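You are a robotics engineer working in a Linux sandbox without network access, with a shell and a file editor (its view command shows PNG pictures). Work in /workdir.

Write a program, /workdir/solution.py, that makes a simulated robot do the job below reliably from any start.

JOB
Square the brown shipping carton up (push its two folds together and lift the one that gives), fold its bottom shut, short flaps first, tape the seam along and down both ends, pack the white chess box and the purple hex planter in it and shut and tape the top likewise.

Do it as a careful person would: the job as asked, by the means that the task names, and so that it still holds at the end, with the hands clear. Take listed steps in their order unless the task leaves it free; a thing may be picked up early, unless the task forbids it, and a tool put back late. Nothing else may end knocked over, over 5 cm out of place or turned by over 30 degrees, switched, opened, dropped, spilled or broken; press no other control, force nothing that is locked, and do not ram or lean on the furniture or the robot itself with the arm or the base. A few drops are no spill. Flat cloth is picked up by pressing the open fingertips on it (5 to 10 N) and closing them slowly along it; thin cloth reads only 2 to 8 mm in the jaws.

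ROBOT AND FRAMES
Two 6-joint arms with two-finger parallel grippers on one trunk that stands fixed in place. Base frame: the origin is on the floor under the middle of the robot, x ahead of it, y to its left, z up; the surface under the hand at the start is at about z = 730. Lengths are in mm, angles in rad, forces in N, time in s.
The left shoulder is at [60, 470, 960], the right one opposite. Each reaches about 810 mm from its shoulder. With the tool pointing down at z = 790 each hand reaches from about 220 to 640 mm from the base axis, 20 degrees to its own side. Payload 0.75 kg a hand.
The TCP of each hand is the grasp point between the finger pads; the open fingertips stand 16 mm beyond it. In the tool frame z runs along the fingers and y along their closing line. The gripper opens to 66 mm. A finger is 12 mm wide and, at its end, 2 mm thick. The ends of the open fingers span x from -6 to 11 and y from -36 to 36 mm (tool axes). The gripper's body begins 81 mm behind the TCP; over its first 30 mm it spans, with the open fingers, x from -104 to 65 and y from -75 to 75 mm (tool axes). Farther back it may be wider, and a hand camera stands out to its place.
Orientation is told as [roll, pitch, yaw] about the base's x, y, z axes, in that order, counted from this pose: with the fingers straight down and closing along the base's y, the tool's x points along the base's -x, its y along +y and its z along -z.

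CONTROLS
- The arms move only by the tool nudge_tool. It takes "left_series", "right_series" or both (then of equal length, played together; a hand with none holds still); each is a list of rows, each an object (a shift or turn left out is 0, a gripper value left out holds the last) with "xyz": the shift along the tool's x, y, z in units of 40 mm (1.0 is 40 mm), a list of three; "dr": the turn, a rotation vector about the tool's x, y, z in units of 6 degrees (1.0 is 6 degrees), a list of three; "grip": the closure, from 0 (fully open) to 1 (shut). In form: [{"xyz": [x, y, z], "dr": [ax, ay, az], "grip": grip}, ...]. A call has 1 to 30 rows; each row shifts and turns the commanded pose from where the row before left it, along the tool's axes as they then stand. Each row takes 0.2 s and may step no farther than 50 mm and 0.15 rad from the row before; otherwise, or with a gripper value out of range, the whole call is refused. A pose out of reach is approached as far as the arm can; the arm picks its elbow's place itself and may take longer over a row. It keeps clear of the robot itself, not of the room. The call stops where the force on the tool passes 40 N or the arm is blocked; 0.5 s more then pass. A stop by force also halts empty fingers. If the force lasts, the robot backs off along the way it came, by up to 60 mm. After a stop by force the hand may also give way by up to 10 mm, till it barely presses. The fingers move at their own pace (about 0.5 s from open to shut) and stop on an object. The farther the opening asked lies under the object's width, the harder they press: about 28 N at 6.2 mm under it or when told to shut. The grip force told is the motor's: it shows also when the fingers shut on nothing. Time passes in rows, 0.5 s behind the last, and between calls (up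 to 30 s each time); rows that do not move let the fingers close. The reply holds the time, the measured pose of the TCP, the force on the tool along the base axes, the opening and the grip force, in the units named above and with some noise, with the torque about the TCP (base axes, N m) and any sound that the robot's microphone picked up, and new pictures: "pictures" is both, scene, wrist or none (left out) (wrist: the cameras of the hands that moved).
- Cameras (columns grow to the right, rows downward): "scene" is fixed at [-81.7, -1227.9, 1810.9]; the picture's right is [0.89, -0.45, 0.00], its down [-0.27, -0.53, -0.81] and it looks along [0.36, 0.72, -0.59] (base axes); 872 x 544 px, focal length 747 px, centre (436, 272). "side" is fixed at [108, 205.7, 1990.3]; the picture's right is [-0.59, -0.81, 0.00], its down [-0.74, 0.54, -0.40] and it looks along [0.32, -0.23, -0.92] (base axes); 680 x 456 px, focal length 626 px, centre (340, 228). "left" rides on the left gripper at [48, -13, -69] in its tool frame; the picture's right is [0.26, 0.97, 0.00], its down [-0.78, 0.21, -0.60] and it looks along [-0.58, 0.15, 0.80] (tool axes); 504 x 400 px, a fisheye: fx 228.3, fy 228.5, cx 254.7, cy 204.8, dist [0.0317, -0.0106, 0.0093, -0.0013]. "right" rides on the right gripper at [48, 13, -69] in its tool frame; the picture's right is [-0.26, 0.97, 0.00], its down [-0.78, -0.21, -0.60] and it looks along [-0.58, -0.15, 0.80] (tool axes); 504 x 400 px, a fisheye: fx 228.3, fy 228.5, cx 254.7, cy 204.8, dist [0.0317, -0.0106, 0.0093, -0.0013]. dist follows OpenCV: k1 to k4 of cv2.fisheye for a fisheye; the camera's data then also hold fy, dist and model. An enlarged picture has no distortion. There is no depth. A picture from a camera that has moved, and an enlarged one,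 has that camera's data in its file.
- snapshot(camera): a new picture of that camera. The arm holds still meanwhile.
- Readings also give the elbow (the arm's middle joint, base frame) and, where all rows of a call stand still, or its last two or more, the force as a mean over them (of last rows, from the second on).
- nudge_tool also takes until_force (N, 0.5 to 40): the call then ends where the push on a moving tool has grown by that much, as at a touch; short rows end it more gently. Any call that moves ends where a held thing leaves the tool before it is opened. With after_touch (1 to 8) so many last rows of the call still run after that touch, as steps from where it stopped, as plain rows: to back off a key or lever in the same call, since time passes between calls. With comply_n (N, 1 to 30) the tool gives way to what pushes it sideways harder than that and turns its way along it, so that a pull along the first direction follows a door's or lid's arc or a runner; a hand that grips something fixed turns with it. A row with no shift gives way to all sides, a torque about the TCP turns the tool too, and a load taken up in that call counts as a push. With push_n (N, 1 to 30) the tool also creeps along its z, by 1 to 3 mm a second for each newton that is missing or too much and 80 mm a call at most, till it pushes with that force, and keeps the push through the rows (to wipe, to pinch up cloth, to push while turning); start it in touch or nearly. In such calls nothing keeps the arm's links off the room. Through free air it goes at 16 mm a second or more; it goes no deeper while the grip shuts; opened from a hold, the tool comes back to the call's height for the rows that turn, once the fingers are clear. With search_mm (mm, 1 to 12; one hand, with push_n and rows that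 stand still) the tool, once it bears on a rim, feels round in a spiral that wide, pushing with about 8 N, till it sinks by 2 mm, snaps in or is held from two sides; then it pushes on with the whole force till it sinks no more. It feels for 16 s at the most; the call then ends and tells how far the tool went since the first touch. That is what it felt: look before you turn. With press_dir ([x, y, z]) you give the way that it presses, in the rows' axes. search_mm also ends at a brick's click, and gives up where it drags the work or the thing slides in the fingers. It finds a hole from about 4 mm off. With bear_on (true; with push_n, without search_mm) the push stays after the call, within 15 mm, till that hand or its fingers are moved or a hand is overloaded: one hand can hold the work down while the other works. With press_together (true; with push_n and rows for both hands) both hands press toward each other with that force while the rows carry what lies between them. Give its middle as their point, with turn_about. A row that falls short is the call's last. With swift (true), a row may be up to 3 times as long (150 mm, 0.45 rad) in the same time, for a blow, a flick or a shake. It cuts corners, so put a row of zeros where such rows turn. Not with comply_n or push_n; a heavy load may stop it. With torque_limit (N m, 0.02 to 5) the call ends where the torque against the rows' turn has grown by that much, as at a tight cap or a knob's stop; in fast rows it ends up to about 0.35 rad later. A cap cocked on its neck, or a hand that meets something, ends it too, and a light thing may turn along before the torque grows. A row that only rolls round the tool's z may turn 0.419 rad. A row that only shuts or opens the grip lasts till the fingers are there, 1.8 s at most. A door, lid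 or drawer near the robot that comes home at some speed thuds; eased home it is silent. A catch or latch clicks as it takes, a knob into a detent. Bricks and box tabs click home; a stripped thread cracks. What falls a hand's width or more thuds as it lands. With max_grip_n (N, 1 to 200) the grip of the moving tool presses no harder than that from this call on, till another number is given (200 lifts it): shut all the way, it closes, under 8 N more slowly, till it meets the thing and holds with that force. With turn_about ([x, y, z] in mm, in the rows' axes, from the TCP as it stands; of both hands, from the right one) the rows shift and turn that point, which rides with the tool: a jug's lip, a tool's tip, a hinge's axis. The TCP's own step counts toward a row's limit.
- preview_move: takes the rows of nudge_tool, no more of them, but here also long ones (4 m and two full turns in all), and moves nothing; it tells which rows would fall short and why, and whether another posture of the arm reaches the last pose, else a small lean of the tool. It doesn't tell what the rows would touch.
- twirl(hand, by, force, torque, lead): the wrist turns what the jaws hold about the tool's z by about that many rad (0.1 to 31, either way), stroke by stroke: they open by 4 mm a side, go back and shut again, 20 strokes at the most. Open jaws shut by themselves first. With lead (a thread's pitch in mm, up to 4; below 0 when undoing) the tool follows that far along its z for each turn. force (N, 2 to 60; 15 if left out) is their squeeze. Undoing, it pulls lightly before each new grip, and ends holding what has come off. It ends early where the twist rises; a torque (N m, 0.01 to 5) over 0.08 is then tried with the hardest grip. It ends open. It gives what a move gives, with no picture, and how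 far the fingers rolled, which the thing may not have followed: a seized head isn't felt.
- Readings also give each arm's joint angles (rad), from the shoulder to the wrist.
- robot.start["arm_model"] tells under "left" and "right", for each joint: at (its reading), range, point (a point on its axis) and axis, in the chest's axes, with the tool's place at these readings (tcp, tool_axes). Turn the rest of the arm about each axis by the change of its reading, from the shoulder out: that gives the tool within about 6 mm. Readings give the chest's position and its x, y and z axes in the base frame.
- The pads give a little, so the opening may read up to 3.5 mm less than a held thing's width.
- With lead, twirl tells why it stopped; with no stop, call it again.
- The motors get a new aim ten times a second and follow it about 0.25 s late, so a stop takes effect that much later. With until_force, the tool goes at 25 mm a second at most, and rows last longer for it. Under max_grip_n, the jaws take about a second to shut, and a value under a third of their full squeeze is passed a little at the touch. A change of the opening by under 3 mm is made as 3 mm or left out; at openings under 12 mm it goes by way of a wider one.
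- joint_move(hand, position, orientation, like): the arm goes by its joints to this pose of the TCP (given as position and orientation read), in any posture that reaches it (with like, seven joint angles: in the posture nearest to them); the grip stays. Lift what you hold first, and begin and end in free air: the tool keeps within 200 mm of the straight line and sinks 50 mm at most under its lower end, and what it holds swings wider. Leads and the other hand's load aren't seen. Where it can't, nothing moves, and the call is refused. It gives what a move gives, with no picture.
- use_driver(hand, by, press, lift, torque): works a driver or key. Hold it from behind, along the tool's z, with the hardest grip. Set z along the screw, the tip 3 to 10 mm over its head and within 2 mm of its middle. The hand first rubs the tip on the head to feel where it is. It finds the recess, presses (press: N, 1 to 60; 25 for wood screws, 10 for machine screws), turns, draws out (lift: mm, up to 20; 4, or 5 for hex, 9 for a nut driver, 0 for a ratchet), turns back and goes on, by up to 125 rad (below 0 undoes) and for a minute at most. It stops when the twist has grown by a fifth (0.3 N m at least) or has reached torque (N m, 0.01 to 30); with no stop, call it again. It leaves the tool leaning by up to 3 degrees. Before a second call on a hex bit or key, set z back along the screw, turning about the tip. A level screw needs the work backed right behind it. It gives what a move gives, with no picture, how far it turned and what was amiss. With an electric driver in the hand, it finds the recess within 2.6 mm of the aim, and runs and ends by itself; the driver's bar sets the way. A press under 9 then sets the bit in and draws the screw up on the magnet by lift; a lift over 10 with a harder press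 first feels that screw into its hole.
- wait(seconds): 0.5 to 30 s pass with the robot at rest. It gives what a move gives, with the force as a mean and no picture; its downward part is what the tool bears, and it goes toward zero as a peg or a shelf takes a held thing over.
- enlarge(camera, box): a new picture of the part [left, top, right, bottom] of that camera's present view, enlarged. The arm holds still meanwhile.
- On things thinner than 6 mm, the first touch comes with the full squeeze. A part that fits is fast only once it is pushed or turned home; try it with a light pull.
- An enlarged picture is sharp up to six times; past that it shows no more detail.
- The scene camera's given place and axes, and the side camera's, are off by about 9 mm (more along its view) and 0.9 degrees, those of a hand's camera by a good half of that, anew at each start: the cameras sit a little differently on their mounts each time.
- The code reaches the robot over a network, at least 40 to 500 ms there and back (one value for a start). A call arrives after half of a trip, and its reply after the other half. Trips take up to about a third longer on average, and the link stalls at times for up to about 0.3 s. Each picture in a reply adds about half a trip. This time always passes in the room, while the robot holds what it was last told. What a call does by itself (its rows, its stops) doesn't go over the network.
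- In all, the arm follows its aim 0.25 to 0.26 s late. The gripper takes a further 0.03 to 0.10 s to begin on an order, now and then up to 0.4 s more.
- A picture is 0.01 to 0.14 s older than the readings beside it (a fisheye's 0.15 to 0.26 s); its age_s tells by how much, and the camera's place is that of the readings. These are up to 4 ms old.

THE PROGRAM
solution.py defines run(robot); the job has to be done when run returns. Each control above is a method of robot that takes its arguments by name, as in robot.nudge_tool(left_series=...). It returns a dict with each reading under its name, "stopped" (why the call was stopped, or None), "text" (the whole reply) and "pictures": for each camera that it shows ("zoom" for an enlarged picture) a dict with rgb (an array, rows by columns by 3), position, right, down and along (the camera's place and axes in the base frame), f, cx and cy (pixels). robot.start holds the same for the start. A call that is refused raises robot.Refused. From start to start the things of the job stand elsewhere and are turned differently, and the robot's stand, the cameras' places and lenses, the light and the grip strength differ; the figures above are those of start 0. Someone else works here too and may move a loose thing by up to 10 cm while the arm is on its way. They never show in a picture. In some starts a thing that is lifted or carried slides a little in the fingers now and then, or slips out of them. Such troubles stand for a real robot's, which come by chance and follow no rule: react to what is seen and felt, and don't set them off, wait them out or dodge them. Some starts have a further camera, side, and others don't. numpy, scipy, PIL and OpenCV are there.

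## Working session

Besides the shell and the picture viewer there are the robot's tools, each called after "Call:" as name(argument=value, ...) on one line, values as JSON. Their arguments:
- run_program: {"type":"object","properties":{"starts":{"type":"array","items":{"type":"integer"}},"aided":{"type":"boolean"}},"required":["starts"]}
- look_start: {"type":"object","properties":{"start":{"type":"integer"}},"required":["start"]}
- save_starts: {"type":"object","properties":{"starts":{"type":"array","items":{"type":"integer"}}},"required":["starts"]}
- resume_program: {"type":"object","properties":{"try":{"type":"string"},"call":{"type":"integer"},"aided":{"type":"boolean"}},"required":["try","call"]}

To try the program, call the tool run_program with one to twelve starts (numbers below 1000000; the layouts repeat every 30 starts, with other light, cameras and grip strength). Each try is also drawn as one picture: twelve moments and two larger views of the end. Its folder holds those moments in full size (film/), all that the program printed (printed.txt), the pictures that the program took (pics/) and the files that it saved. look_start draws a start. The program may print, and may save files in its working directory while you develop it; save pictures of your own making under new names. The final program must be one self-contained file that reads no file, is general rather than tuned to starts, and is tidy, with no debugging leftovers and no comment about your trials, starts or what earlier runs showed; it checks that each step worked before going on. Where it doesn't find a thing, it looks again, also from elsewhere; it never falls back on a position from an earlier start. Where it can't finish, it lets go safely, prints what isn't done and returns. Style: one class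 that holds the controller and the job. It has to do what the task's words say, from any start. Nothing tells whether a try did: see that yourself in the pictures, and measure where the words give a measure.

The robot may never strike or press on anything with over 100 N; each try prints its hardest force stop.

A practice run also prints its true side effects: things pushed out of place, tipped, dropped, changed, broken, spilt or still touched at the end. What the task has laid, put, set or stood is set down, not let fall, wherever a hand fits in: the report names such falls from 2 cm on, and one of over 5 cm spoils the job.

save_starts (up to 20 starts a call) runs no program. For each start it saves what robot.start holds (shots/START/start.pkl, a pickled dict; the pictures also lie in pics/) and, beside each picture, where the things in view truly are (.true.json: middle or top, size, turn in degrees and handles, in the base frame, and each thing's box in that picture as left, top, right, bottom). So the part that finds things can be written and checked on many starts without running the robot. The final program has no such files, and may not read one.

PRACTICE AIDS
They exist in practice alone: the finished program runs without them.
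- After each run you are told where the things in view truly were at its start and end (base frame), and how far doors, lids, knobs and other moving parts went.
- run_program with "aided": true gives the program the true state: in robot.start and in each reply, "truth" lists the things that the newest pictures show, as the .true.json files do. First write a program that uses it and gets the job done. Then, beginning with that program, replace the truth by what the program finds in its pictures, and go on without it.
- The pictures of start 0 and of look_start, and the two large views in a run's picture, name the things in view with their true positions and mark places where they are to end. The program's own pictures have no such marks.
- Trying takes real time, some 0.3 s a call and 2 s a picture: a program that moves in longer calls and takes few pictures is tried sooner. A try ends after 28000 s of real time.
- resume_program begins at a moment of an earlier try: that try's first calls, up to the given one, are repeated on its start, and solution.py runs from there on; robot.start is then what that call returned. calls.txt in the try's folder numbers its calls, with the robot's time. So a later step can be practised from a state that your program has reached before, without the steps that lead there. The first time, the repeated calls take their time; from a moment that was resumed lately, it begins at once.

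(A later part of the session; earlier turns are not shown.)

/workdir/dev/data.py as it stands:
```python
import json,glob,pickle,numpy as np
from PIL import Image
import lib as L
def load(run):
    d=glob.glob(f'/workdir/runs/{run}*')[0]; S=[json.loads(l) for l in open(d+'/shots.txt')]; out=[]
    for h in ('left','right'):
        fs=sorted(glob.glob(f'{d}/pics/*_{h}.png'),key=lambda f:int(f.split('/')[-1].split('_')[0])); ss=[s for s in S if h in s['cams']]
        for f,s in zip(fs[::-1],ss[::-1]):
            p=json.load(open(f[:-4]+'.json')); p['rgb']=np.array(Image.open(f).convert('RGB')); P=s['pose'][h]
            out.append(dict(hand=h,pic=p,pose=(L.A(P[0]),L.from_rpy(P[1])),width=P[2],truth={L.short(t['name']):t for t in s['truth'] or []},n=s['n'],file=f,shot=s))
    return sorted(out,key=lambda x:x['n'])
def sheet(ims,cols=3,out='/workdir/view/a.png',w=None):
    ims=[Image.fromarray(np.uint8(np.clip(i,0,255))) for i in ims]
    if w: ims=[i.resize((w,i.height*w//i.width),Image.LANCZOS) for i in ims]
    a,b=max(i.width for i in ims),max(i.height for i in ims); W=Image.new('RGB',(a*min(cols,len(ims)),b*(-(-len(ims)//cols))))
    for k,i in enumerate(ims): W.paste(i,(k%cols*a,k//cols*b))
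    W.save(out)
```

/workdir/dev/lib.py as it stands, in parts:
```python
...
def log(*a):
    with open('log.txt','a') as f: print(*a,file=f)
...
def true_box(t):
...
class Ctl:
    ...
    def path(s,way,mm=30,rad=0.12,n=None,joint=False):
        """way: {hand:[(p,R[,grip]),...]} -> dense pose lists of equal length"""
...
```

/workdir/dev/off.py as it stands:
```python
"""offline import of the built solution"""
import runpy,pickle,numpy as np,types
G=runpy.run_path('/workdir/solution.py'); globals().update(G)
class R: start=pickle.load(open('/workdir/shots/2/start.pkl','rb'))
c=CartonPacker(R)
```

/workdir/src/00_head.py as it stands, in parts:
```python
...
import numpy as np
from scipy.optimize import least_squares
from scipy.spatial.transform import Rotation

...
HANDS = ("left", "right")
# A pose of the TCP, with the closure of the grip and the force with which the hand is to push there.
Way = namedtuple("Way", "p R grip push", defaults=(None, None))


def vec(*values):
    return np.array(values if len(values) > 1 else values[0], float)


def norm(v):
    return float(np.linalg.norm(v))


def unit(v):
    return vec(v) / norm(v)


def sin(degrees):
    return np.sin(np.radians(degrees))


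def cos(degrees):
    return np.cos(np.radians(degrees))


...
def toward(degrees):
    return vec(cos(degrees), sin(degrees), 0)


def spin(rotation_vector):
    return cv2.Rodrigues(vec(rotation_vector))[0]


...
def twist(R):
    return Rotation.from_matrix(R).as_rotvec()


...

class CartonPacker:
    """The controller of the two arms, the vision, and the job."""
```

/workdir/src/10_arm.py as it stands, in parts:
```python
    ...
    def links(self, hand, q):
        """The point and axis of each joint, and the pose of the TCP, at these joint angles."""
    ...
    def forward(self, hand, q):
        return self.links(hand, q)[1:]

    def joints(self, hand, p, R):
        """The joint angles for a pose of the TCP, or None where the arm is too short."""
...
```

View /workdir/view/a.png

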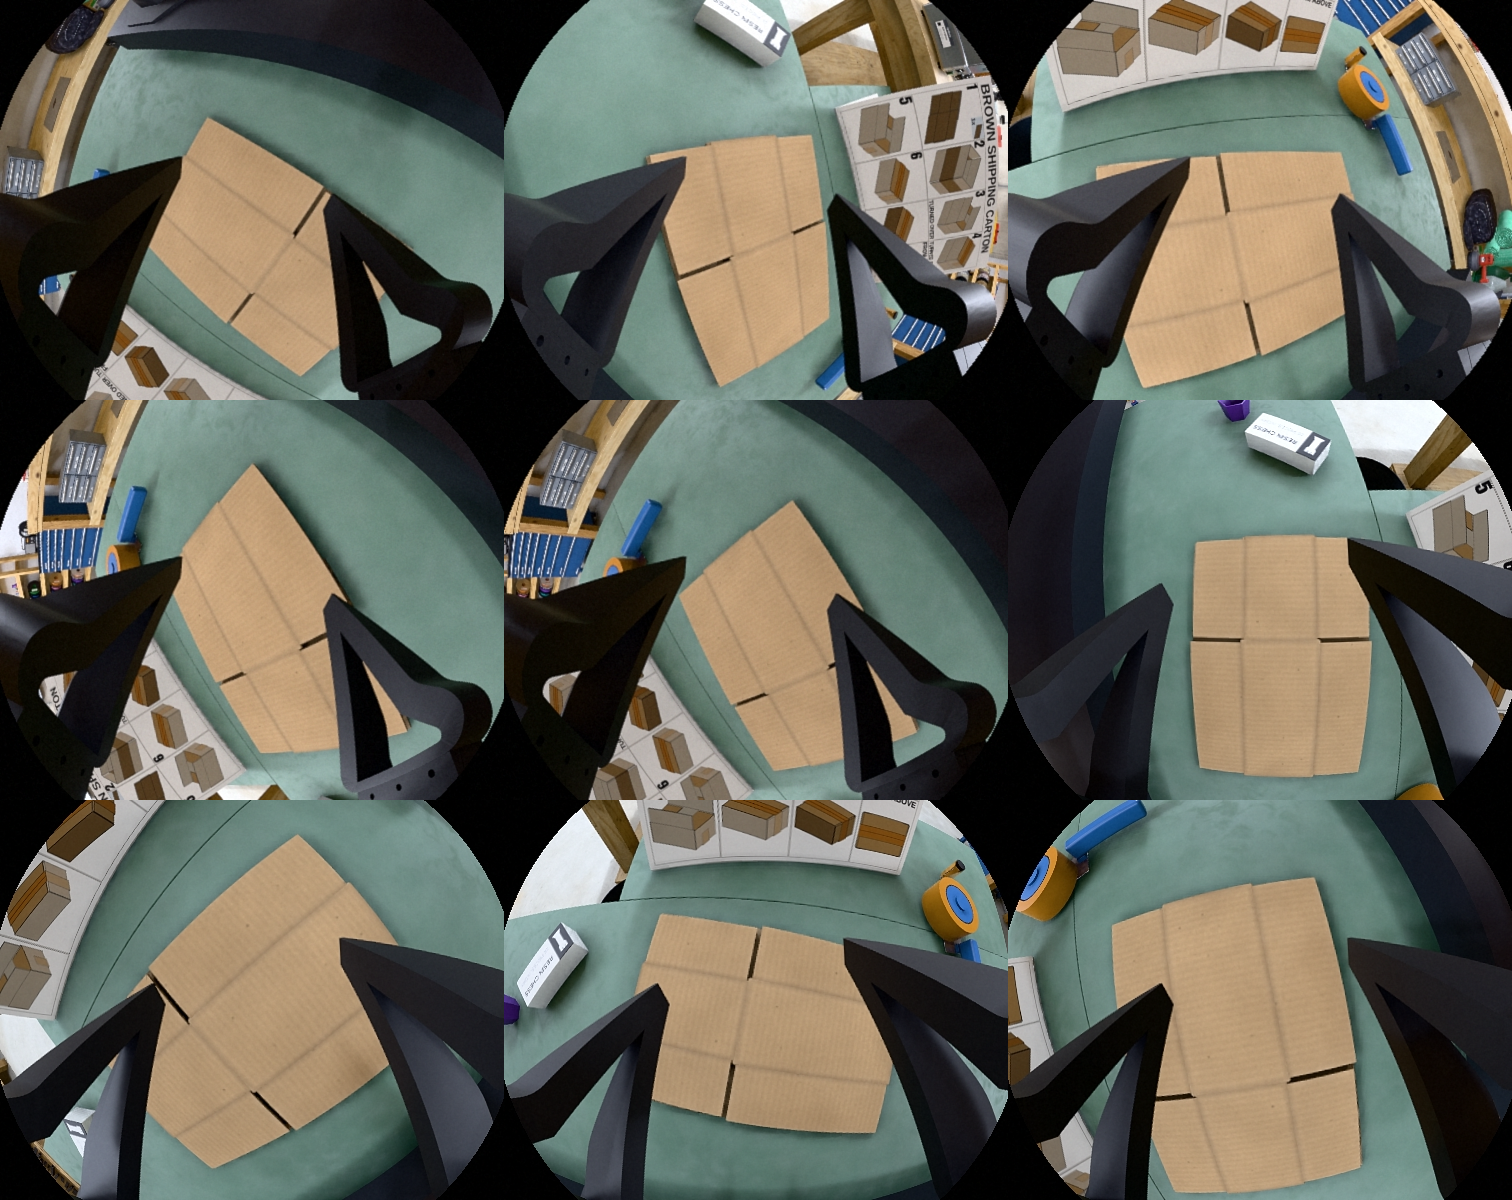

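```bash
cd /workdir && python3 - <<'E'
s=open('src/00_head.py').read()
s=s.replace("from scipy.optimize import least_squares\n","from scipy.spatial import ConvexHull\n")
s=s.replace('''

class CartonPacker:''','''

def solid(corners, spacing=9.0):
    """A convex body: its faces, and points along its edges with the two faces that meet at each."""
    hull = ConvexHull(vec(corners))
    samples = []
    for face, (triangle, neighbours) in enumerate(zip(hull.simplices, hull.neighbors)):
        for k, other in enumerate(neighbours):
            sides = hull.equations[[face, other]]
            if other > face and sides[0, :3] @ sides[1, :3] < 0.998:
                a, b = hull.points[np.delete(triangle, k)]
                count = round(norm(b - a) / spacing)
                samples += [(a + (b - a) * (i + 0.5) / count, unit(b - a), sides) for i in range(count)]
    points, tangents, sides = map(np.array, zip(*samples))
    return SimpleNamespace(faces=np.unique(hull.equations.round(5), axis=0), corners=hull.points[hull.vertices],
                           points=points, tangents=tangents, sides=sides)


def block(*size):
    return solid(vec(list(product((-0.5, 0.5), repeat=3))) * size)


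def prism(radius, height, sides):
    return solid([toward(360 * k / sides) * radius + Z * z * height for k in range(sides) for z in (-0.5, 0.5)])


class CartonPacker:''')
s=s.replace('''Way = namedtuple("Way", "p R grip push", defaults=(None, None))
''','''Way = namedtuple("Way", "p R grip push", defaults=(None, None))
# A convex body in its place, with the weights of log red, green and blue by which it stands out.
Part = namedtuple("Part", "body p R tint")
# The middle and axes of the carton (x along the long walls, y along the tube), the angle between its walls, and
# how far its flaps are folded: those at the -y and the +y end, each on the -x, +x, -z and +z wall.
Carton = namedtuple("Carton", "p R angle flaps")
''')
open('src/00_head.py','w').write(s)
E
cat > src/20_see.py <<'E'

    # ------------------------------------------------------------------ the cameras

    FIELD = 1.1  # radius of a fisheye's picture, in focal lengths
    CARD, WHITE, PURPLE = vec(1, -0.5, -0.5), vec(0.9, -0.4, 0), vec(0.2, -0.4, 0.2)
    BLUE, ORANGE, BLACK = vec(-0.4, 0, 0.4), vec(0.5, 0, -0.5), vec(-0.15, -0.15, -0.15)

    @staticmethod
    def project(view, d):
        """Pixels of points given in the camera's axes."""
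        radius = np.hypot(d[..., 0], d[..., 1]) + 1e-9
        angle = np.arctan2(radius, d[..., 2])
        return view.centre + view.focal * d[..., :2] * (np.interp(angle, *view.lens) / radius)[..., None]

    @staticmethod
    def pick(image, pixels):
        """Values of an image between its pixels."""
        flat = pixels.reshape(-1, 2).astype(np.float32)
        padded = np.resize(flat, (len(flat) // 256 + 1, 256, 2))
        values = cv2.remap(image, padded, None, cv2.INTER_LINEAR, borderMode=cv2.BORDER_CONSTANT)
        return values.reshape(-1, *image.shape[2:])[:len(flat)].reshape(*pixels.shape[:-1], *image.shape[2:])

    def develop(self, picture):
        """A fisheye's picture as log colours, with its lens."""
        angles = np.linspace(0, np.pi, 1200)
        bent = angles * (1 + sum(k * np.minimum(angles, 1.3) ** (2 * i + 2) for i, k in enumerate(picture["dist"])))
        view = SimpleNamespace(lens=(angles, bent), focal=vec(picture["f"], picture["fy"]),
                               centre=vec(picture["cx"], picture["cy"]))
        view.colour = np.log(cv2.GaussianBlur(np.asarray(picture["rgb"], np.float32), (0, 0), 0.6) + 20)
        rows, columns = view.colour.shape[:2]
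        grid = np.stack(np.meshgrid(np.arange(columns), np.arange(rows)), -1)
        view.clear = np.float32(np.linalg.norm((grid - view.centre) / view.focal, axis=-1) < self.FIELD)
        return view

    @staticmethod
    def depths(eye, directions, part):
        """How many lengths of each direction away from the eye the part is met."""
        normals = part.body.faces[:, :3] @ part.R.T
        heights = normals @ (eye - part.p) + part.body.faces[:, 3]
        slopes = directions @ normals.T + 1e-12
        enter = np.where(slopes < 0, -heights / slopes, 0).max(-1)
        leave = np.where(slopes > 0, -heights / slopes, np.inf).min(-1)
        return np.where(enter < leave, enter, np.inf)

    def outline(self, view, camera, parts):
        """The visible points on the parts' contours, with their pixels and the way outward there."""
        eye, axes = camera
        found = []
        for index, (body, p, R, _) in enumerate(parts):
            local_eye = (eye - p) @ R
            facing = body.sides[..., :3] @ local_eye + body.sides[..., 3] > 0
            rim = facing[:, 0] != facing[:, 1]
            points, tangents = body.points[rim], body.tangents[rim]
            outward = np.cross(tangents, points - local_eye)
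            outward *= (np.sign((outward * body.sides[rim, :, :3].sum(1)).sum(1))
                        / (np.linalg.norm(outward, axis=1) + 1e-9))[:, None]
            found.append((np.full(len(points), index), points, p + points @ R.T - eye, tangents @ R.T, outward @ R.T))
        owner, local, sight, tangent, outward = map(np.concatenate, zip(*found))
        pixel = self.project(view, sight @ axes)
        along = self.project(view, (sight + tangent) @ axes) - pixel
        across = along[:, ::-1] * vec(1, -1) / (np.linalg.norm(along, axis=1)[:, None] + 1e-9)
        across *= np.sign(((self.project(view, (sight + outward) @ axes) - pixel) * across).sum(1))[:, None]
        distance = np.linalg.norm(sight, axis=1)
        near, far = (vec([self.depths(eye, sight + outward * gap, part) for part in parts]) for gap in (0.2, 2.5))
        keep = (near.min(0) > 1 - 1.5 / distance) & (far.min(0) > 1 + 4 / distance)
        keep &= self.pick(view.clear, pixel) > 0.99
        tints = vec([part.tint for part in parts])
        inner = np.isfinite(far.min(0)) & (tints[far.argmin(0)] == tints[owner]).all(1)
        return SimpleNamespace(owner=owner[keep], local=local[keep], pixel=pixel[keep], across=across[keep],
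                               tint=tints[owner[keep]], inner=inner[keep])

    def match(self, view, camera, parts, reach):
        """Adds to the outline how far outward, within reach, the picture shows an edge, and how clearly."""
        rim = self.outline(view, camera, parts)
        blur = 2 + reach // 8
        steps = np.arange(-reach - blur, reach + blur + 1.0)
        pixels = rim.pixel[:, None] + rim.across[:, None] * steps[:, None]
        weights = np.where(rim.inner[:, None], 1 / 3, rim.tint)
        profile, clear = (self.pick(view.colour, pixels) * weights[:, None]).sum(2), self.pick(view.clear, pixels)
        span = 2 * reach + 1
        contrast = sum(profile[:, blur - k:blur - k + span] - profile[:, blur + k:blur + k + span]
                       for k in range(1, blur + 1)) / blur
        contrast = np.where(rim.inner[:, None], np.abs(contrast), contrast)
        contrast *= np.minimum(clear[:, :span], clear[:, -span:]) > 0.99
        peak = np.zeros_like(contrast)
        peak[:, 1:-1] = contrast[:, 1:-1] * (contrast[:, 1:-1] >= np.maximum(contrast[:, :-2], contrast[:, 2:]))
        best = np.argmax(np.sqrt(np.maximum(peak, 0)) / (1 + (steps[blur:-blur] / reach) ** 2), 1).clip(1, span - 2)
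        before, at, after = (contrast[np.arange(len(best)), best + k] for k in (-1, 0, 1))
        rim.offset = best - reach + np.clip((after - before) / (2 * (2 * at - before - after) + 1e-9), -0.5, 0.5)
        strength = peak[np.arange(len(best)), best]
        rim.trust = np.where(rim.inner, 0.4 * np.clip(strength / 0.1 - 0.4, 0, 1), np.clip(strength / 0.15 - 0.4, 0, 1))
        return rim

    def fit(self, views, stage, guess, spread, reaches=(24, 16, 10, 6, 4, 3)):
        """The parameters at which stage, which gives a camera and parts for each view, best meets the edges."""
        x = vec(guess)
        for reach in reaches:
            rims = [self.match(view, *shown, reach) for view, shown in zip(views, stage(x))]

            def misses(values):
                out = []
                for view, rim, ((eye, axes), parts) in zip(views, rims, stage(values)):
                    p, R = (vec([part[k] for part in parts])[rim.owner] for k in (1, 2))
                    pixel = self.project(view, (p + np.einsum("nij,nj->ni", R, rim.local) - eye) @ axes)
                    out.append(((pixel - rim.pixel) * rim.across).sum(1) - rim.offset)
                return np.concatenate(out)

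            miss, trust = misses(x), np.concatenate([rim.trust for rim in rims])
            slopes = np.column_stack([(misses(x + 0.01 * step) - miss) / 0.01 for step in np.diag(spread)])
            change, away = np.zeros(len(x)), (x - guess) / spread
            for scale in np.geomspace(reach, 0.6 + reach / 8, 6):
                weight = trust / (1 + ((miss + slopes @ change) / scale) ** 2) ** 2 / (1.2 + reach / 8) ** 2
                information = slopes.T @ (slopes * weight[:, None]) + np.eye(len(x))
                change = -np.linalg.solve(information, slopes.T @ (weight * miss) + away)
            x = x + change * spread
        met = (np.abs(miss + slopes @ change) < 1.5) & (trust > 0.2)
        outer = ~np.concatenate([rim.inner for rim in rims])
        return SimpleNamespace(x=x, doubt=np.sqrt(np.diag(np.linalg.inv(information))) * spread, count=met.sum(),
                               share=met[outer].sum() / max(outer.sum(), 1))

    # ------------------------------------------------------------------ the shapes of things

    LENGTH, WIDTH, FLAP, PLY = 210.0, 140.0, 70.0, 3.8
    WALLS = {WIDTH: block(WIDTH, 93.2, PLY), LENGTH: block(LENGTH, 101, PLY)}
    FLAPS = {WIDTH: block(WIDTH - 5, FLAP, PLY), LENGTH: block(LENGTH - 5, FLAP, PLY)}

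    def hinges(self, carton):
        """For each wall its middle, the way outward, its length and half its height."""
        u, v, w = carton.R.T
        d, n = u * cos(carton.angle) + w * sin(carton.angle), w * cos(carton.angle) - u * sin(carton.angle)
        return [(carton.p + shift + out * self.PLY / 2, out, length, half) for shift, out, length, half in (
            (-u * self.LENGTH / 2, n, self.WIDTH, 46.6), (u * self.LENGTH / 2, -n, self.WIDTH, 46.6),
            (-d * self.WIDTH / 2, -w, self.LENGTH, 50.5), (d * self.WIDTH / 2, w, self.LENGTH, 50.5))]

    def panels(self, carton):
        v, parts = carton.R[:, 1], []
        for (middle, out, length, half), folded in zip(self.hinges(carton), np.transpose(carton.flaps)):
            along = np.cross(v, out)
            parts.append(Part(self.WALLS[length], middle, np.column_stack([along, v, out]), self.CARD))
            for end, angle in zip((-v, v), folded):
                reach, face = end * cos(angle) - out * sin(angle), out * cos(angle) + end * sin(angle)
                parts.append(Part(self.FLAPS[length], middle + end * half + reach * (self.FLAP / 2 + 0.3),
                                  np.column_stack([along, reach, face]), self.CARD))
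        return parts
E
tools/build >/dev/null; cat > dev/vis.py <<'E'
exec(open('/workdir/dev/off.py').read())
import sys; sys.path.insert(0,'/workdir/dev')
from data import load,sheet
import lib as L
np.set_printoptions(precision=2, suppress=True, linewidth=200)
def readcam(p): return vec(p['position']),Rotation.from_matrix(np.column_stack([p[k] for k in ('right','down','along')])).as_matrix()
def truecarton(t):
    p,u,v,w,th=L.true_box(t)
    return Carton(p,np.column_stack([u,v,w]),th,vec([[t.get(k+' '+e,{'now':0})['now'] for k in ('left','right','front','back')] for e in ('bottom','top')]))
def overlay(rgb,view,cam,parts,k=2,reach=3):
    im=cv2.resize(np.uint8(rgb),None,fx=k,fy=k,interpolation=cv2.INTER_CUBIC); r=c.match(view,cam,parts,reach)
    for p,o,t,i in zip(r.pixel,r.offset,r.trust,r.inner):
        col=((0,255,255) if i else (0,0,255)) if t>.2 and abs(o)<1.5 else ((255,255,0) if i else (255,0,0))
        cv2.circle(im,tuple(int(a) for a in ((p+.5)*k-.5)*8),10,col,-1,cv2.LINE_AA,3)
    return im
E
cat > /tmp/a.py <<'E'
exec(open('/workdir/dev/vis.py').read())
import time
out={}; ims=[]
for st in (0,2,6,15,20,29):
    D=load(f'064_start{st}'); 
    if st==2: D=load('064_start2/'[:-1])
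    K=truecarton(max((d['truth'] for d in D),key=len)); parts=c.panels(K); t0=time.time(); out[st]=[]
    for h in HANDS:
        M=np.max([d['pic']['rgb'].max(2) for d in D if d['hand']==h],0); M=np.percentile([d['pic']['rgb'].max(2) for d in D if d['hand']==h],85,0)
        for d in D:
            if d['hand']!=h: continue
            v=c.develop(d['pic']); v.clear*=cv2.erode(np.uint8(cv2.GaussianBlur(M,(0,0),1)>105),np.ones((5,5))); p,R=readcam(d['pic'])
            st_=lambda x:[((p+x[:3],spin(np.radians(x[3:]))@R),parts)]
            f=c.fit([v],st_,np.zeros(6),vec(20,20,20,6,6,6),(40,32,24,16,10,6,4,3,3))
            out[st].append(dict(hand=h,pose=d['pose'],read=(p,R),true=st_(f.x)[0][0],share=f.share,doubt=f.doubt,aim=d['shot']['aim'][h]))
            if st==2 and d['n']%5==0: print(h,f.x,f.doubt,f.count,round(f.share,2)); ims.append(overlay(d['pic']['rgb'],v,*st_(f.x)[0]))
    print(st,time.time()-t0,np.array([o['share'] for o in out[st]]))
pickle.dump(out,open('/tmp/cams.pkl','wb')); sheet(ims[:4],2)
E
python3 /tmp/a.py
```

```text
0 3.1380834579467773 [0.97 0.96 0.96 0.96 0.96 0.97 0.98 0.97 0.97 0.96 0.99 0.95 1.   0.99 0.96 1.   0.89 0.98 0.99 0.99 0.93 0.91 0.99 0.98 0.99 0.99 1.   0.99 1.   1.   0.99 0.97 0.99 0.96 0.95 1.   0.98 0.99 0.96
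 0.95]
left [ 3.77  2.05  0.6   2.74  1.94 -3.  ] [1.86 1.56 1.98 0.29 0.35 0.21] 160 0.98
left [ 1.85  6.14  2.57  0.95 -2.47 -0.48] [4.48 1.56 1.02 0.28 0.85 0.17] 127 1.0
left [ 7.45 -4.56 -0.9   1.54 -0.15 -0.38] [3.68 2.63 0.9  0.4  0.6  0.19] 137 0.92
left [-2.83  1.85 -2.53 -0.51 -2.29 -3.58] [1.94 2.16 2.15 0.34 0.38 0.28] 122 0.99
right [  5.34  -4.78 -18.31   0.21  -0.92   1.41] [4.18 2.15 0.86 0.34 0.69 0.19] 167 0.99
right [ 13.51  -6.82 -18.09  -0.08   0.42   2.23] [1.15 1.58 2.14 0.27 0.36 0.24] 117 0.93
right [  9.17 -10.69 -20.79   2.     4.12   1.38] [1.98 1.27 0.49 0.22 0.41 0.13] 154 0.97
right [  2.66   2.48 -18.71   1.36   0.81   2.29] [1.26 1.09 1.91 0.24 0.35 0.14] 176 1.0
2 3.111217975616455 [0.98 0.9  0.94 0.98 0.98 0.97 1.   0.98 0.97 1.   0.99 0.98 0.94 0.92 0.91 0.96 0.98 0.96 0.99 0.98 0.99 1.   0.96 1.   0.99 0.93 0.98 1.   1.   1.   0.93 0.99 0.97 1.   1.   1.   0.96 1.   0.99
 1.  ]
6 2.9814088344573975 [0.99 0.83 0.91 0.72 0.83 0.89 0.92 0.73 0.86 0.81 0.95 0.83 0.9  0.76 0.77 0.93 0.91 0.87 0.85 0.87 0.98 0.98 0.88 0.98 0.98 0.99 0.96 0.98 0.99 1.   0.95 0.99 0.93 0.93 0.93 0.94 0.98 0.98 0.97
 0.97]
15 2.934173107147217 [0.98 1.   1.   0.99 1.   0.94 0.98 0.97 0.99 0.98 0.96 0.88 0.99 0.98 0.97 0.93 0.99 0.99 0.99 0.99 1.   0.99 0.99 0.99 0.98 0.97 1.   0.93 0.98 1.   0.94 0.98 0.98 0.97 0.95 0.98 0.98 0.99 0.93
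 0.93]
20 3.0046608448028564 [0.99 1.   0.99 0.99 1.   1.   1.   1.   1.   1.   0.99 0.98 0.93 0.9  0.93 0.98 0.97 0.93 1.   1.   0.94 0.97 0.98 0.92 0.97 0.99 0.92 0.93 0.84 0.85 0.98 0.94 1.   0.99 0.99 0.98 0.95 0.96 0.97
 0.95]
29 3.06894588470459 [0.98 0.9  0.94 0.98 0.98 0.97 1.   0.98 0.97 1.   0.99 0.98 0.94 0.92 0.91 0.96 0.98 0.96 0.99 0.98 0.99 1.   0.96 1.   0.99 0.93 0.98 1.   1.   1.   0.93 0.99 0.97 1.   1.   1.   0.96 1.   0.99
 1.  ]
```

```bash
cd /workdir && sed -i "s|d=glob.glob(f'/workdir/runs/{run}\*')\[0\]|d=sorted(glob.glob(f'/workdir/runs/{run}*'))[0]|" dev/data.py && python3 /tmp/a.py | cut -c1-130 | head -12
```

```text
0 2.972379684448242 [0.97 0.96 0.96 0.96 0.96 0.97 0.98 0.97 0.97 0.96 0.99 0.95 1.   0.99 0.96 1.   0.89 0.98 0.99 0.99 0.93 0.91
 0.95]
left [  3.43   2.38 -15.24   4.41  -0.66  -1.29] [1.39 1.89 1.49 0.32 0.3  0.23] 124 0.98
left [ -0.9   -0.05 -18.44   3.95   0.24  -3.66] [2.62 1.36 1.4  0.28 0.46 0.26] 122 0.98
left [ 0.26 -3.71 -6.35  2.9  -2.4   1.61] [3.21 1.08 1.27 0.25 0.57 0.22] 128 1.0
right [ -5.23 -11.11  -0.87   1.47   6.42  -1.18] [5.2  2.58 1.53 0.38 0.87 0.2 ] 142 0.97
right [-5.49 -0.42  7.81  5.24  4.03 -1.39] [3.17 1.94 1.5  0.31 0.55 0.16] 155 0.96
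right [ 17.16 -21.2   15.     3.43  -1.85  -4.45] [4.7  4.55 3.32 1.   0.8  0.37] 77 0.95
2 3.188706636428833 [1.   0.94 0.99 0.91 0.98 0.99 0.99 0.94 0.98 0.98 1.   1.   0.98 0.95 0.96 1.   0.96 0.98 0.99 0.98 0.96 0.93
 0.99]
6 2.9993534088134766 [0.99 0.83 0.91 0.72 0.83 0.89 0.92 0.73 0.86 0.81 0.95 0.83 0.9  0.76 0.77 0.93 0.91 0.87 0.85 0.87 0.98 0.9
 0.97]
```

View /workdir/view/a.png

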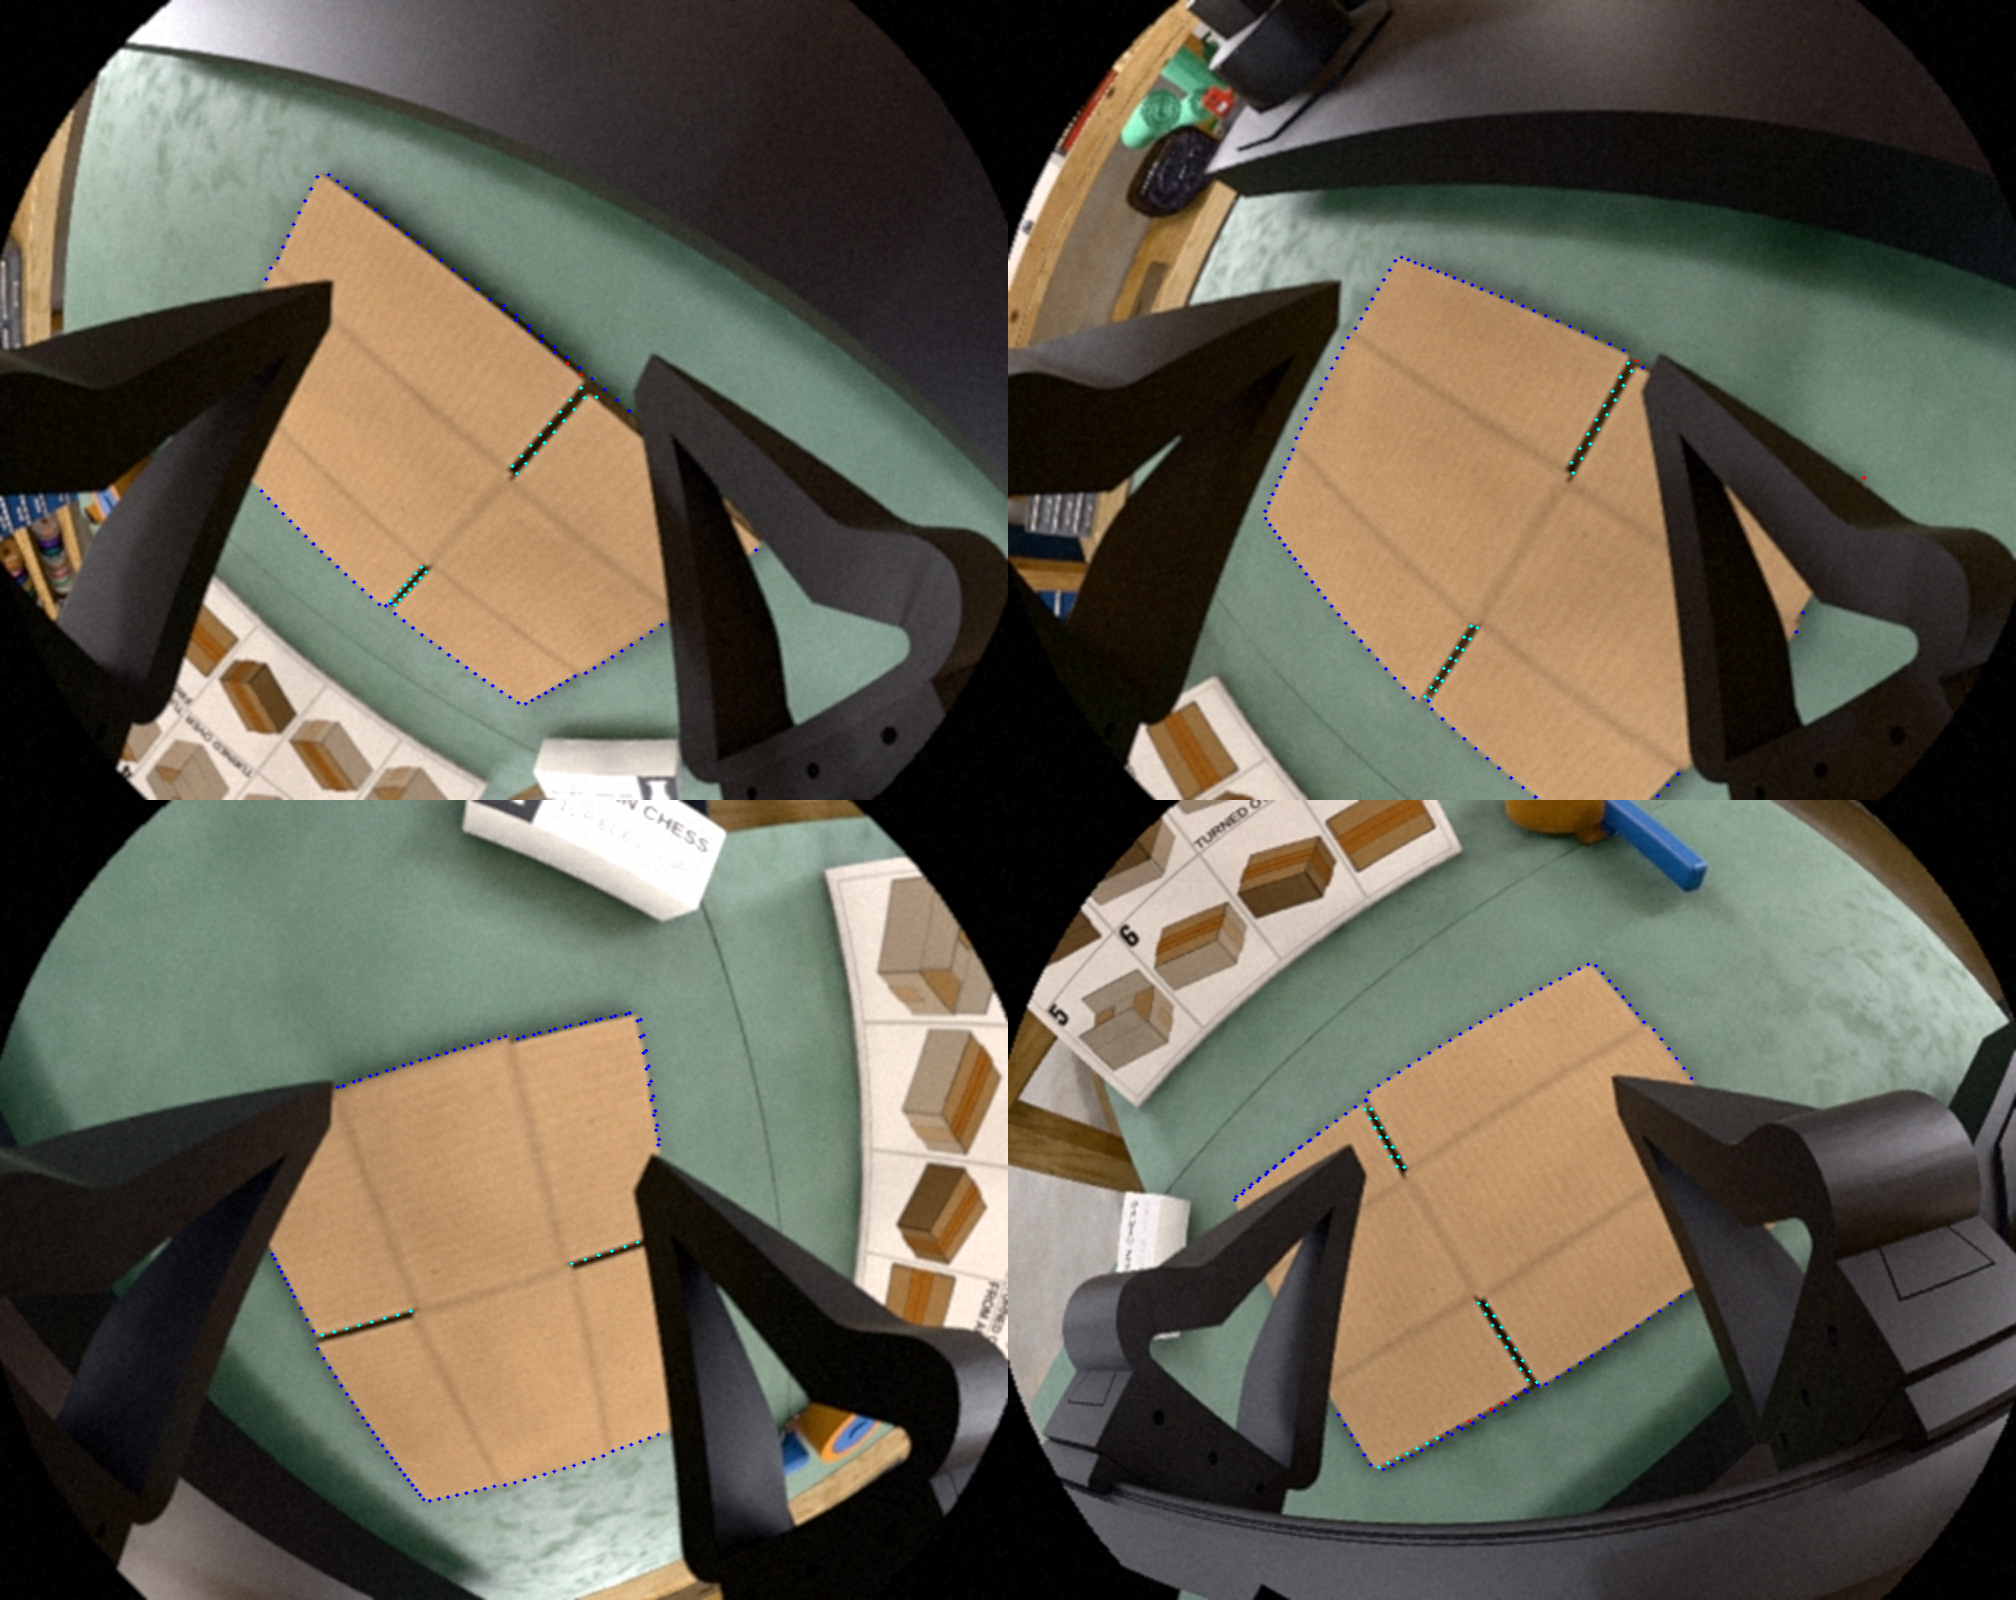

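```bash
cd /workdir && python3 - <<'E'
s=open('src/20_see.py').read()
s=s.replace("doubt=np.sqrt(np.diag(np.linalg.inv(information))) * spread, count=met.sum(),","covariance=np.linalg.inv(information) * np.outer(spread, spread), count=met.sum(),")
open('src/20_see.py','w').write(s)
E
tools/build >/dev/null; sed -i 's/doubt=f.doubt/cov=f.covariance/; s/f.x,f.doubt/f.x/' /tmp/a.py; python3 /tmp/a.py >/dev/null; cat > /tmp/b.py <<'E'
exec(open('/workdir/dev/vis.py').read())
from scipy.optimize import least_squares
O=pickle.load(open('/tmp/cams.pkl','rb'))
def grav(h,q):
    J,p,R=c.links(h,q); el,wr=J[2][0],J[4][0]; sh=J[1][0]
    M=[((sh+el)/2+ (el-sh)*.2,.79,1),((el+wr)/2,.75,2),(wr+R[:,2]*40,.12,4),(p-R[:,2]*105-R[:,0]*10,.55,5)]
    return vec([sum(np.cross(ax,cm-at)@(-Z*9.81*m) for cm,m,k in M if k>=j) for j,(at,ax) in enumerate(J)])/1000
terms={'off':(6,.03),'grav':(6,.02),'sg':(6,.02),'dir':(6,.02),'base':(6,.01),'gain':(6,.02),'sin':(12,.01)}
def run(use,verbose=False):
    tot=[]
    for st,Ls in O.items():
        for h in HANDS:
            S=[o for o in Ls if o['hand']==h and o['share']>.7]
            for o in S:
                o['q']=c.joints(h,*o['pose']); o['g']=grav(h,o['q']); o['qa']=c.joints(h,vec(o['aim'][0]),vec(o['aim'][1])); o['W']=np.linalg.cholesky(np.linalg.inv(o['cov']+np.diag([.3,.3,.3,.05,.05,.05])**2)).T
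            lagm=np.mean([o['qa']-o['q'] for o in S],0)
            sig=np.concatenate([[8,8,8,.015,.015,.015]]+[np.full(terms[k][0],terms[k][1]) for k in use])
            def res(z,tip=False):
                x=z*sig; P={};i=6
                for k in use: P[k]=x[i:i+terms[k][0]]; i+=terms[k][0]
                r=[]
                for o in S:
                    q=o['q']; dq=P.get('off',0)+P.get('grav',0)*o['g']+P.get('sg',0)*np.tanh(o['g']/.02)+P.get('dir',0)*np.clip((o['qa']-q-lagm)/c.FRICTION,-1,1)+P.get('gain',0)*q
                    if 'sin' in P: dq=dq+P['sin'][:6]*np.sin(q)+P['sin'][6:]*np.cos(q)
                    p,R=c.forward(h,q+dq)
                    if 'base' in P: B=spin(P['base'][3:]); p=c.SHOULDER[h]+B@(p-c.SHOULDER[h])+P['base'][:3]*300; R=B@R
                    p0,R0=o['pose']; cp=p+R@(R0.T@(o['read'][0]-p0)+x[:3]); cR=R@spin(x[3:6])@R0.T@o['read'][1]
                    e=np.r_[cp-o['true'][0],np.degrees(twist(cR@o['true'][1].T))]
                    r.append(e if tip else o['W']@e)
                return np.array(r) if tip else np.concatenate(r+[z])
            s=least_squares(res,np.zeros(len(sig)),method='lm',max_nfev=6*len(sig)); e=res(s.x,True)
            tot.append((np.sqrt(np.mean(s.fun[:6*len(S)]**2)),np.sqrt((e[:,:3]**2).sum(1).mean()),np.sqrt((e[:,3:]**2).sum(1).mean())))
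            if verbose: x=s.x*sig; print(st,h[0],np.array(tot[-1]),x[:3].round(0),L.I(x[3:6]*1000),*[L.I(a*1000) for a in x[6:].reshape(-1,6)])
    print(use,np.mean(tot,0),flush=True)
if __name__=='__main__':
  for use in (['off'],['off','grav'],['off','sg'],['off','dir'],['off','base'],['off','gain'],['off','sin']): run(use)
E
time python3 /tmp/b.py
```

```text
real	0m0.637s
user	0m0.695s
sys	0m0.091s
```

```bash
cd /workdir && sed -i "s/globals().update(G)/globals().update({k:v for k,v in G.items() if k[:2]!='__'})/" dev/off.py && time python3 /tmp/b.py
```

```text
['off'] [2.35 5.78 1.12]
['off', 'grav'] [2.2  5.46 1.07]
['off', 'sg'] [2.28 5.63 1.09]
['off', 'dir'] [2.08 5.66 1.04]
['off', 'base'] [2.12 5.12 1.01]
['off', 'gain'] [2.14 5.43 1.07]
['off', 'sin'] [2.08 5.39 1.05]
real	0m31.159s
user	0m30.432s
sys	0m0.090s
```

```bash
cd /workdir && cat > /tmp/c.py <<'E'
exec(open('/tmp/b.py').read().split("if __name__")[0])
for st in (0,2,15):
    S=O[st]
    for a,b in zip(S,S[1:]):
        if norm(a['pose'][0]-b['pose'][0])<15:
            e=lambda o:np.r_[o['true'][0]-o['read'][0],np.degrees(twist(o['true'][1]@o['read'][1].T))]
            h=a['hand']; qa,qb=c.joints(h,*a['pose']),c.joints(h,*b['pose'])
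            d=e(b)-e(a); J=np.column_stack([np.r_[np.cross(ax,a['read'][0]-at),np.degrees(ax)] for at,ax in c.links(h,qa)[0]])
            W=np.linalg.cholesky(np.linalg.inv(a['cov']+b['cov'])).T
            dq=np.linalg.solve((W@J).T@(W@J)+np.eye(6)/.03**2,(W@J).T@W@d)
            print(st,h[0],d.round(1),'chi',round(norm(W@d),1),'dq',L.I(dq*1000),'dread',L.I((qb-qa)*1000),'lagdiff',L.I(1000*((c.joints(h,*map(vec,b['aim']))-qb)-(c.joints(h,*map(vec,a['aim']))-qa))))
run(['off','grav','dir','base'],True)
E
python3 /tmp/c.py
```

```text
0 l [-2.2  4.2 -4.  -0.3  0.7  0.5] chi 12.8 dq (-5,-4,22,12,-1,-7) dread (5,19,-16,0,13,2) lagdiff (4,-39,-3,-7,-19,10)
0 l [ 0.6  5.3  0.   0.1 -0.5 -0.3] chi 7.7 dq (-7,-6,12,6,-3,-19) dread (-10,-13,0,8,3,-3) lagdiff (1,33,-19,-1,3,15)
0 l [-8.2 -7.1  3.7  1.1 -1.3 -2.5] chi 14.6 dq (16,-6,6,-14,-7,-28) dread (-7,-11,2,0,-5,3) lagdiff (-2,31,-21,7,11,9)
0 l [-8.9 -4.2 -0.8 -0.1  1.6  0.2] chi 38.5 dq (14,2,2,15,-1,19) dread (-9,9,3,-2,-3,-2) lagdiff (0,-29,16,-5,-3,-10)
0 r [-0.3 -6.9  3.7  1.3  0.5 -0.4] chi 9.3 dq (-13,-12,14,13,11,-11) dread (5,-3,-3,5,2,-4) lagdiff (4,23,-16,-12,-8,16)
0 r [-1.1  1.8  0.9 -0.8 -0.1  1. ] chi 7.0 dq (8,2,-1,-13,6,-8) dread (-4,8,-3,-1,6,-4) lagdiff (-5,-28,22,8,-12,16)
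0 r [-0.2  2.   0.1 -0.8  0.2 -0.1] chi 4.7 dq (3,3,-4,-6,5,12) dread (2,5,-2,-2,-3,5) lagdiff (-11,-25,21,9,-3,-17)
0 r [ 2.1  0.3 -0.6 -0.9 -0.4  0.8] chi 15.8 dq (-1,3,-3,-10,3,-15) dread (3,1,10,0,-8,6) lagdiff (6,-21,9,7,2,6)
2 l [ 1.1 -0.5  0.2  0.1  0.1  0.1] chi 1.3 dq (-2,2,-3,1,2,1) dread (-6,-10,-5,-12,10,11) lagdiff (-3,30,-14,5,-4,-23)
2 l [-0.4 -0.1  0.2  0.1 -0.   0.2] chi 1.0 dq (0,-2,2,0,-2,3) dread (5,-12,-4,-3,-8,-4) lagdiff (4,32,-15,-4,2,-8)
2 l [ 0.7  0.2 -0.1 -0.1  0.   0.1] chi 2.0 dq (-1,1,-1,1,-2,1) dread (13,-7,-7,1,6,-3) lagdiff (-4,27,-12,6,0,-9)
2 l [-0.1  0.1 -0.2 -0.1  0.  -0. ] chi 0.9 dq (0,0,1,2,-1,-1) dread (-8,8,-2,0,3,2) lagdiff (-1,-28,21,-7,-9,-14)
2 r [ 1.5  0.1 -0.3 -0.1  0.3 -0. ] chi 0.5 dq (-1,1,-2,1,1,-3) dread (10,10,-1,5,-6,-5) lagdiff (-1,-30,20,-12,0,17)
2 r [ 0.   0.2  0.1  0.1 -0.1 -0. ] chi 1.3 dq (0,0,0,0,-1,0) dread (2,4,4,0,-1,-4) lagdiff (7,-24,15,-7,7,16)
2 r [-0.2  0.5  0.4  0.  -0.  -0.1] chi 1.5 dq (1,0,-1,0,-1,3) dread (-6,-1,23,-6,-14,-8) lagdiff (-3,-19,-4,-1,8,-4)
2 r [ 4.8  0.1  2.8  0.2  0.8 -0.2] chi 1.8 dq (-2,2,-4,3,1,1) dread (-2,-2,8,4,2,6) lagdiff (-7,22,11,-11,4,-18)
15 l [ 0.1 -0.4  0.7 -0.   0.1  0.1] chi 1.3 dq (1,0,-2,0,3,2) dread (7,-6,-4,-4,-2,7) lagdiff (2,26,23,-3,-4,-19)
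15 l [-0.   0.5  0.1  0.1  0.   0. ] chi 2.8 dq (0,-1,1,-1,2,0) dread (6,-23,25,0,-16,1) lagdiff (3,43,-44,7,10,11)
15 l [-1.  -0.4  0.  -0.1  0.  -0.1] chi 3.5 dq (1,-1,2,1,-2,1) dread (3,-12,-2,3,-3,-4) lagdiff (6,32,-17,-10,9,16)
15 l [-0.5 -0.3  0.4  0.  -0.2  0.1] chi 1.4 dq (1,0,-1,-2,1,2) dread (8,0,17,-1,-6,8) lagdiff (1,-20,2,-6,0,4)
15 r [ 0.4 -0.3  0.7 -0.1  0.2  0.1] chi 1.7 dq (0,-1,-1,-1,3,-1) dread (6,-5,5,4,-9,1) lagdiff (3,25,-24,3,3,11)
15 r [ 0.2 -0.1  0.6  0.2  0.2 -0.3] chi 1.8 dq (-2,-1,0,4,1,1) dread (-1,-7,7,5,-7,-9) lagdiff (10,27,-26,-12,13,-3)
15 r [-0.5  0.4 -0.  -0.1 -0.1 -0.3] chi 2.5 dq (0,1,-1,2,3,5) dread (-5,7,-7,2,11,1) lagdiff (-4,-27,26,-9,-17,-13)
15 r [ 1.1 -1.6  0.1  0.2  0.1 -0.2] chi 1.7 dq (-4,-1,0,2,-1,-2) dread (10,6,10,-2,1,-2) lagdiff (-1,-26,9,9,-7,14)
0 l [3.33 6.07 1.13] [-2. -1. -4.] (-2,-9,-2) (11,36,52,-31,-7,8) (0,5,-23,-10,2,11) (-3,-4,-6,-9,-3,-17) (10,-17,10,-42,-18,-1)
0 r [2.09 4.29 0.84] [-3.  1. -5.] (7,11,-1) (15,10,-18,-69,14,-1) (0,-1,2,4,23,0) (-3,-1,-2,-7,-1,-3) (4,12,2,-3,10,2)
2 l [0.9  4.55 0.81] [-5.  4.  3.] (-15,2,-4) (12,23,-7,-58,42,21) (0,0,-3,-10,-12,10) (0,0,0,0,0,0) (14,-4,2,-3,0,-1)
2 r [0.93 5.13 0.86] [ -1.   8. -13.] (-10,-4,-7) (-24,-11,1,84,-33,-30) (0,1,4,5,-8,4) (0,0,0,-1,0,0) (-11,-9,-4,-1,-5,-3)
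6 l [0.78 4.65 0.84] [-1. -9. -5.] (-4,5,-2) (4,-8,-9,-23,-23,16) (0,0,5,-3,-3,-3) (0,0,-1,-2,-1,-1) (-14,-3,-7,-4,7,0)
6 r [0.85 3.24 0.55] [-1. -3. -4.] (3,-8,-10) (15,-5,-5,-41,-2,-42) (0,1,0,6,3,-2) (1,-1,0,0,0,-1) (10,2,5,-1,9,2)
15 l [0.87 4.22 0.77] [-1. -1.  6.] (-11,-2,-5) (-15,-25,-12,15,64,21) (0,1,5,-9,-13,2) (0,0,0,-1,0,-2) (23,-7,-8,-5,20,2)
15 r [0.95 5.05 0.85] [ 4.  1. -9.] (-4,-17,6) (-2,10,-1,15,24,33) (0,0,0,-8,-10,1) (0,0,0,0,-1,-2) (25,-7,3,0,0,0)
20 l [1.19 4.93 0.9 ] [-10.  -2.   5.] (-2,-3,3) (8,-20,-3,-34,8,-1) (0,3,0,-17,-6,17) (-1,-1,-1,-4,-2,-3) (7,-8,-4,3,2,-1)
20 r [1.75 5.1  0.97] [-1.  5. -8.] (-2,-9,-5) (-14,-1,4,59,45,-2) (0,0,-2,-10,-9,18) (-1,-3,-3,-5,-2,-2) (42,-10,-13,8,2,-2)
29 l [3.99 8.   1.52] [ 4. -0. -0.] (4,-11,3) (-2,-27,-20,-3,18,-49) (0,5,-1,-3,-37,46) (-1,-3,-2,-13,-4,-12) (4,5,-17,-2,6,0)
29 r [3.68 6.19 1.35] [-6. -0. 12.] (2,-4,-10) (-21,-10,-27,19,6,-49) (0,3,16,19,-16,-12) (-4,-3,-2,-5,-3,-10) (2,22,-33,19,-12,-2)
['off', 'grav', 'dir', 'base'] [1.78 5.12 0.95]
```

```bash
cd /workdir && for s in 0 2 6 15 20 29; do echo $s; sed -n 7,10p runs/064_start$s/calls.txt | cut -c1-100; done
```

```text
0
7 15.8 s nudge_tool
8 16.6 s nudge_tool
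9 16.7 s snapshot
10 23.1 s nudge_tool
2
7 16.9 s nudge_tool
8 17.9 s nudge_tool
9 18.2 s snapshot
10 21.7 s nudge_tool
6
7 17.2 s nudge_tool
8 18.6 s nudge_tool
9 18.9 s snapshot
10 25.9 s nudge_tool
15
7 15.2 s nudge_tool
8 15.5 s snapshot
9 20.5 s nudge_tool
10 20.8 s snapshot
20
7 18.0 s nudge_tool
8 18.2 s snapshot
9 20.7 s nudge_tool
10 20.8 s snapshot
29
7 15.8 s nudge_tool
8 16.6 s nudge_tool
9 16.7 s snapshot
10 23.2 s nudge_tool
```

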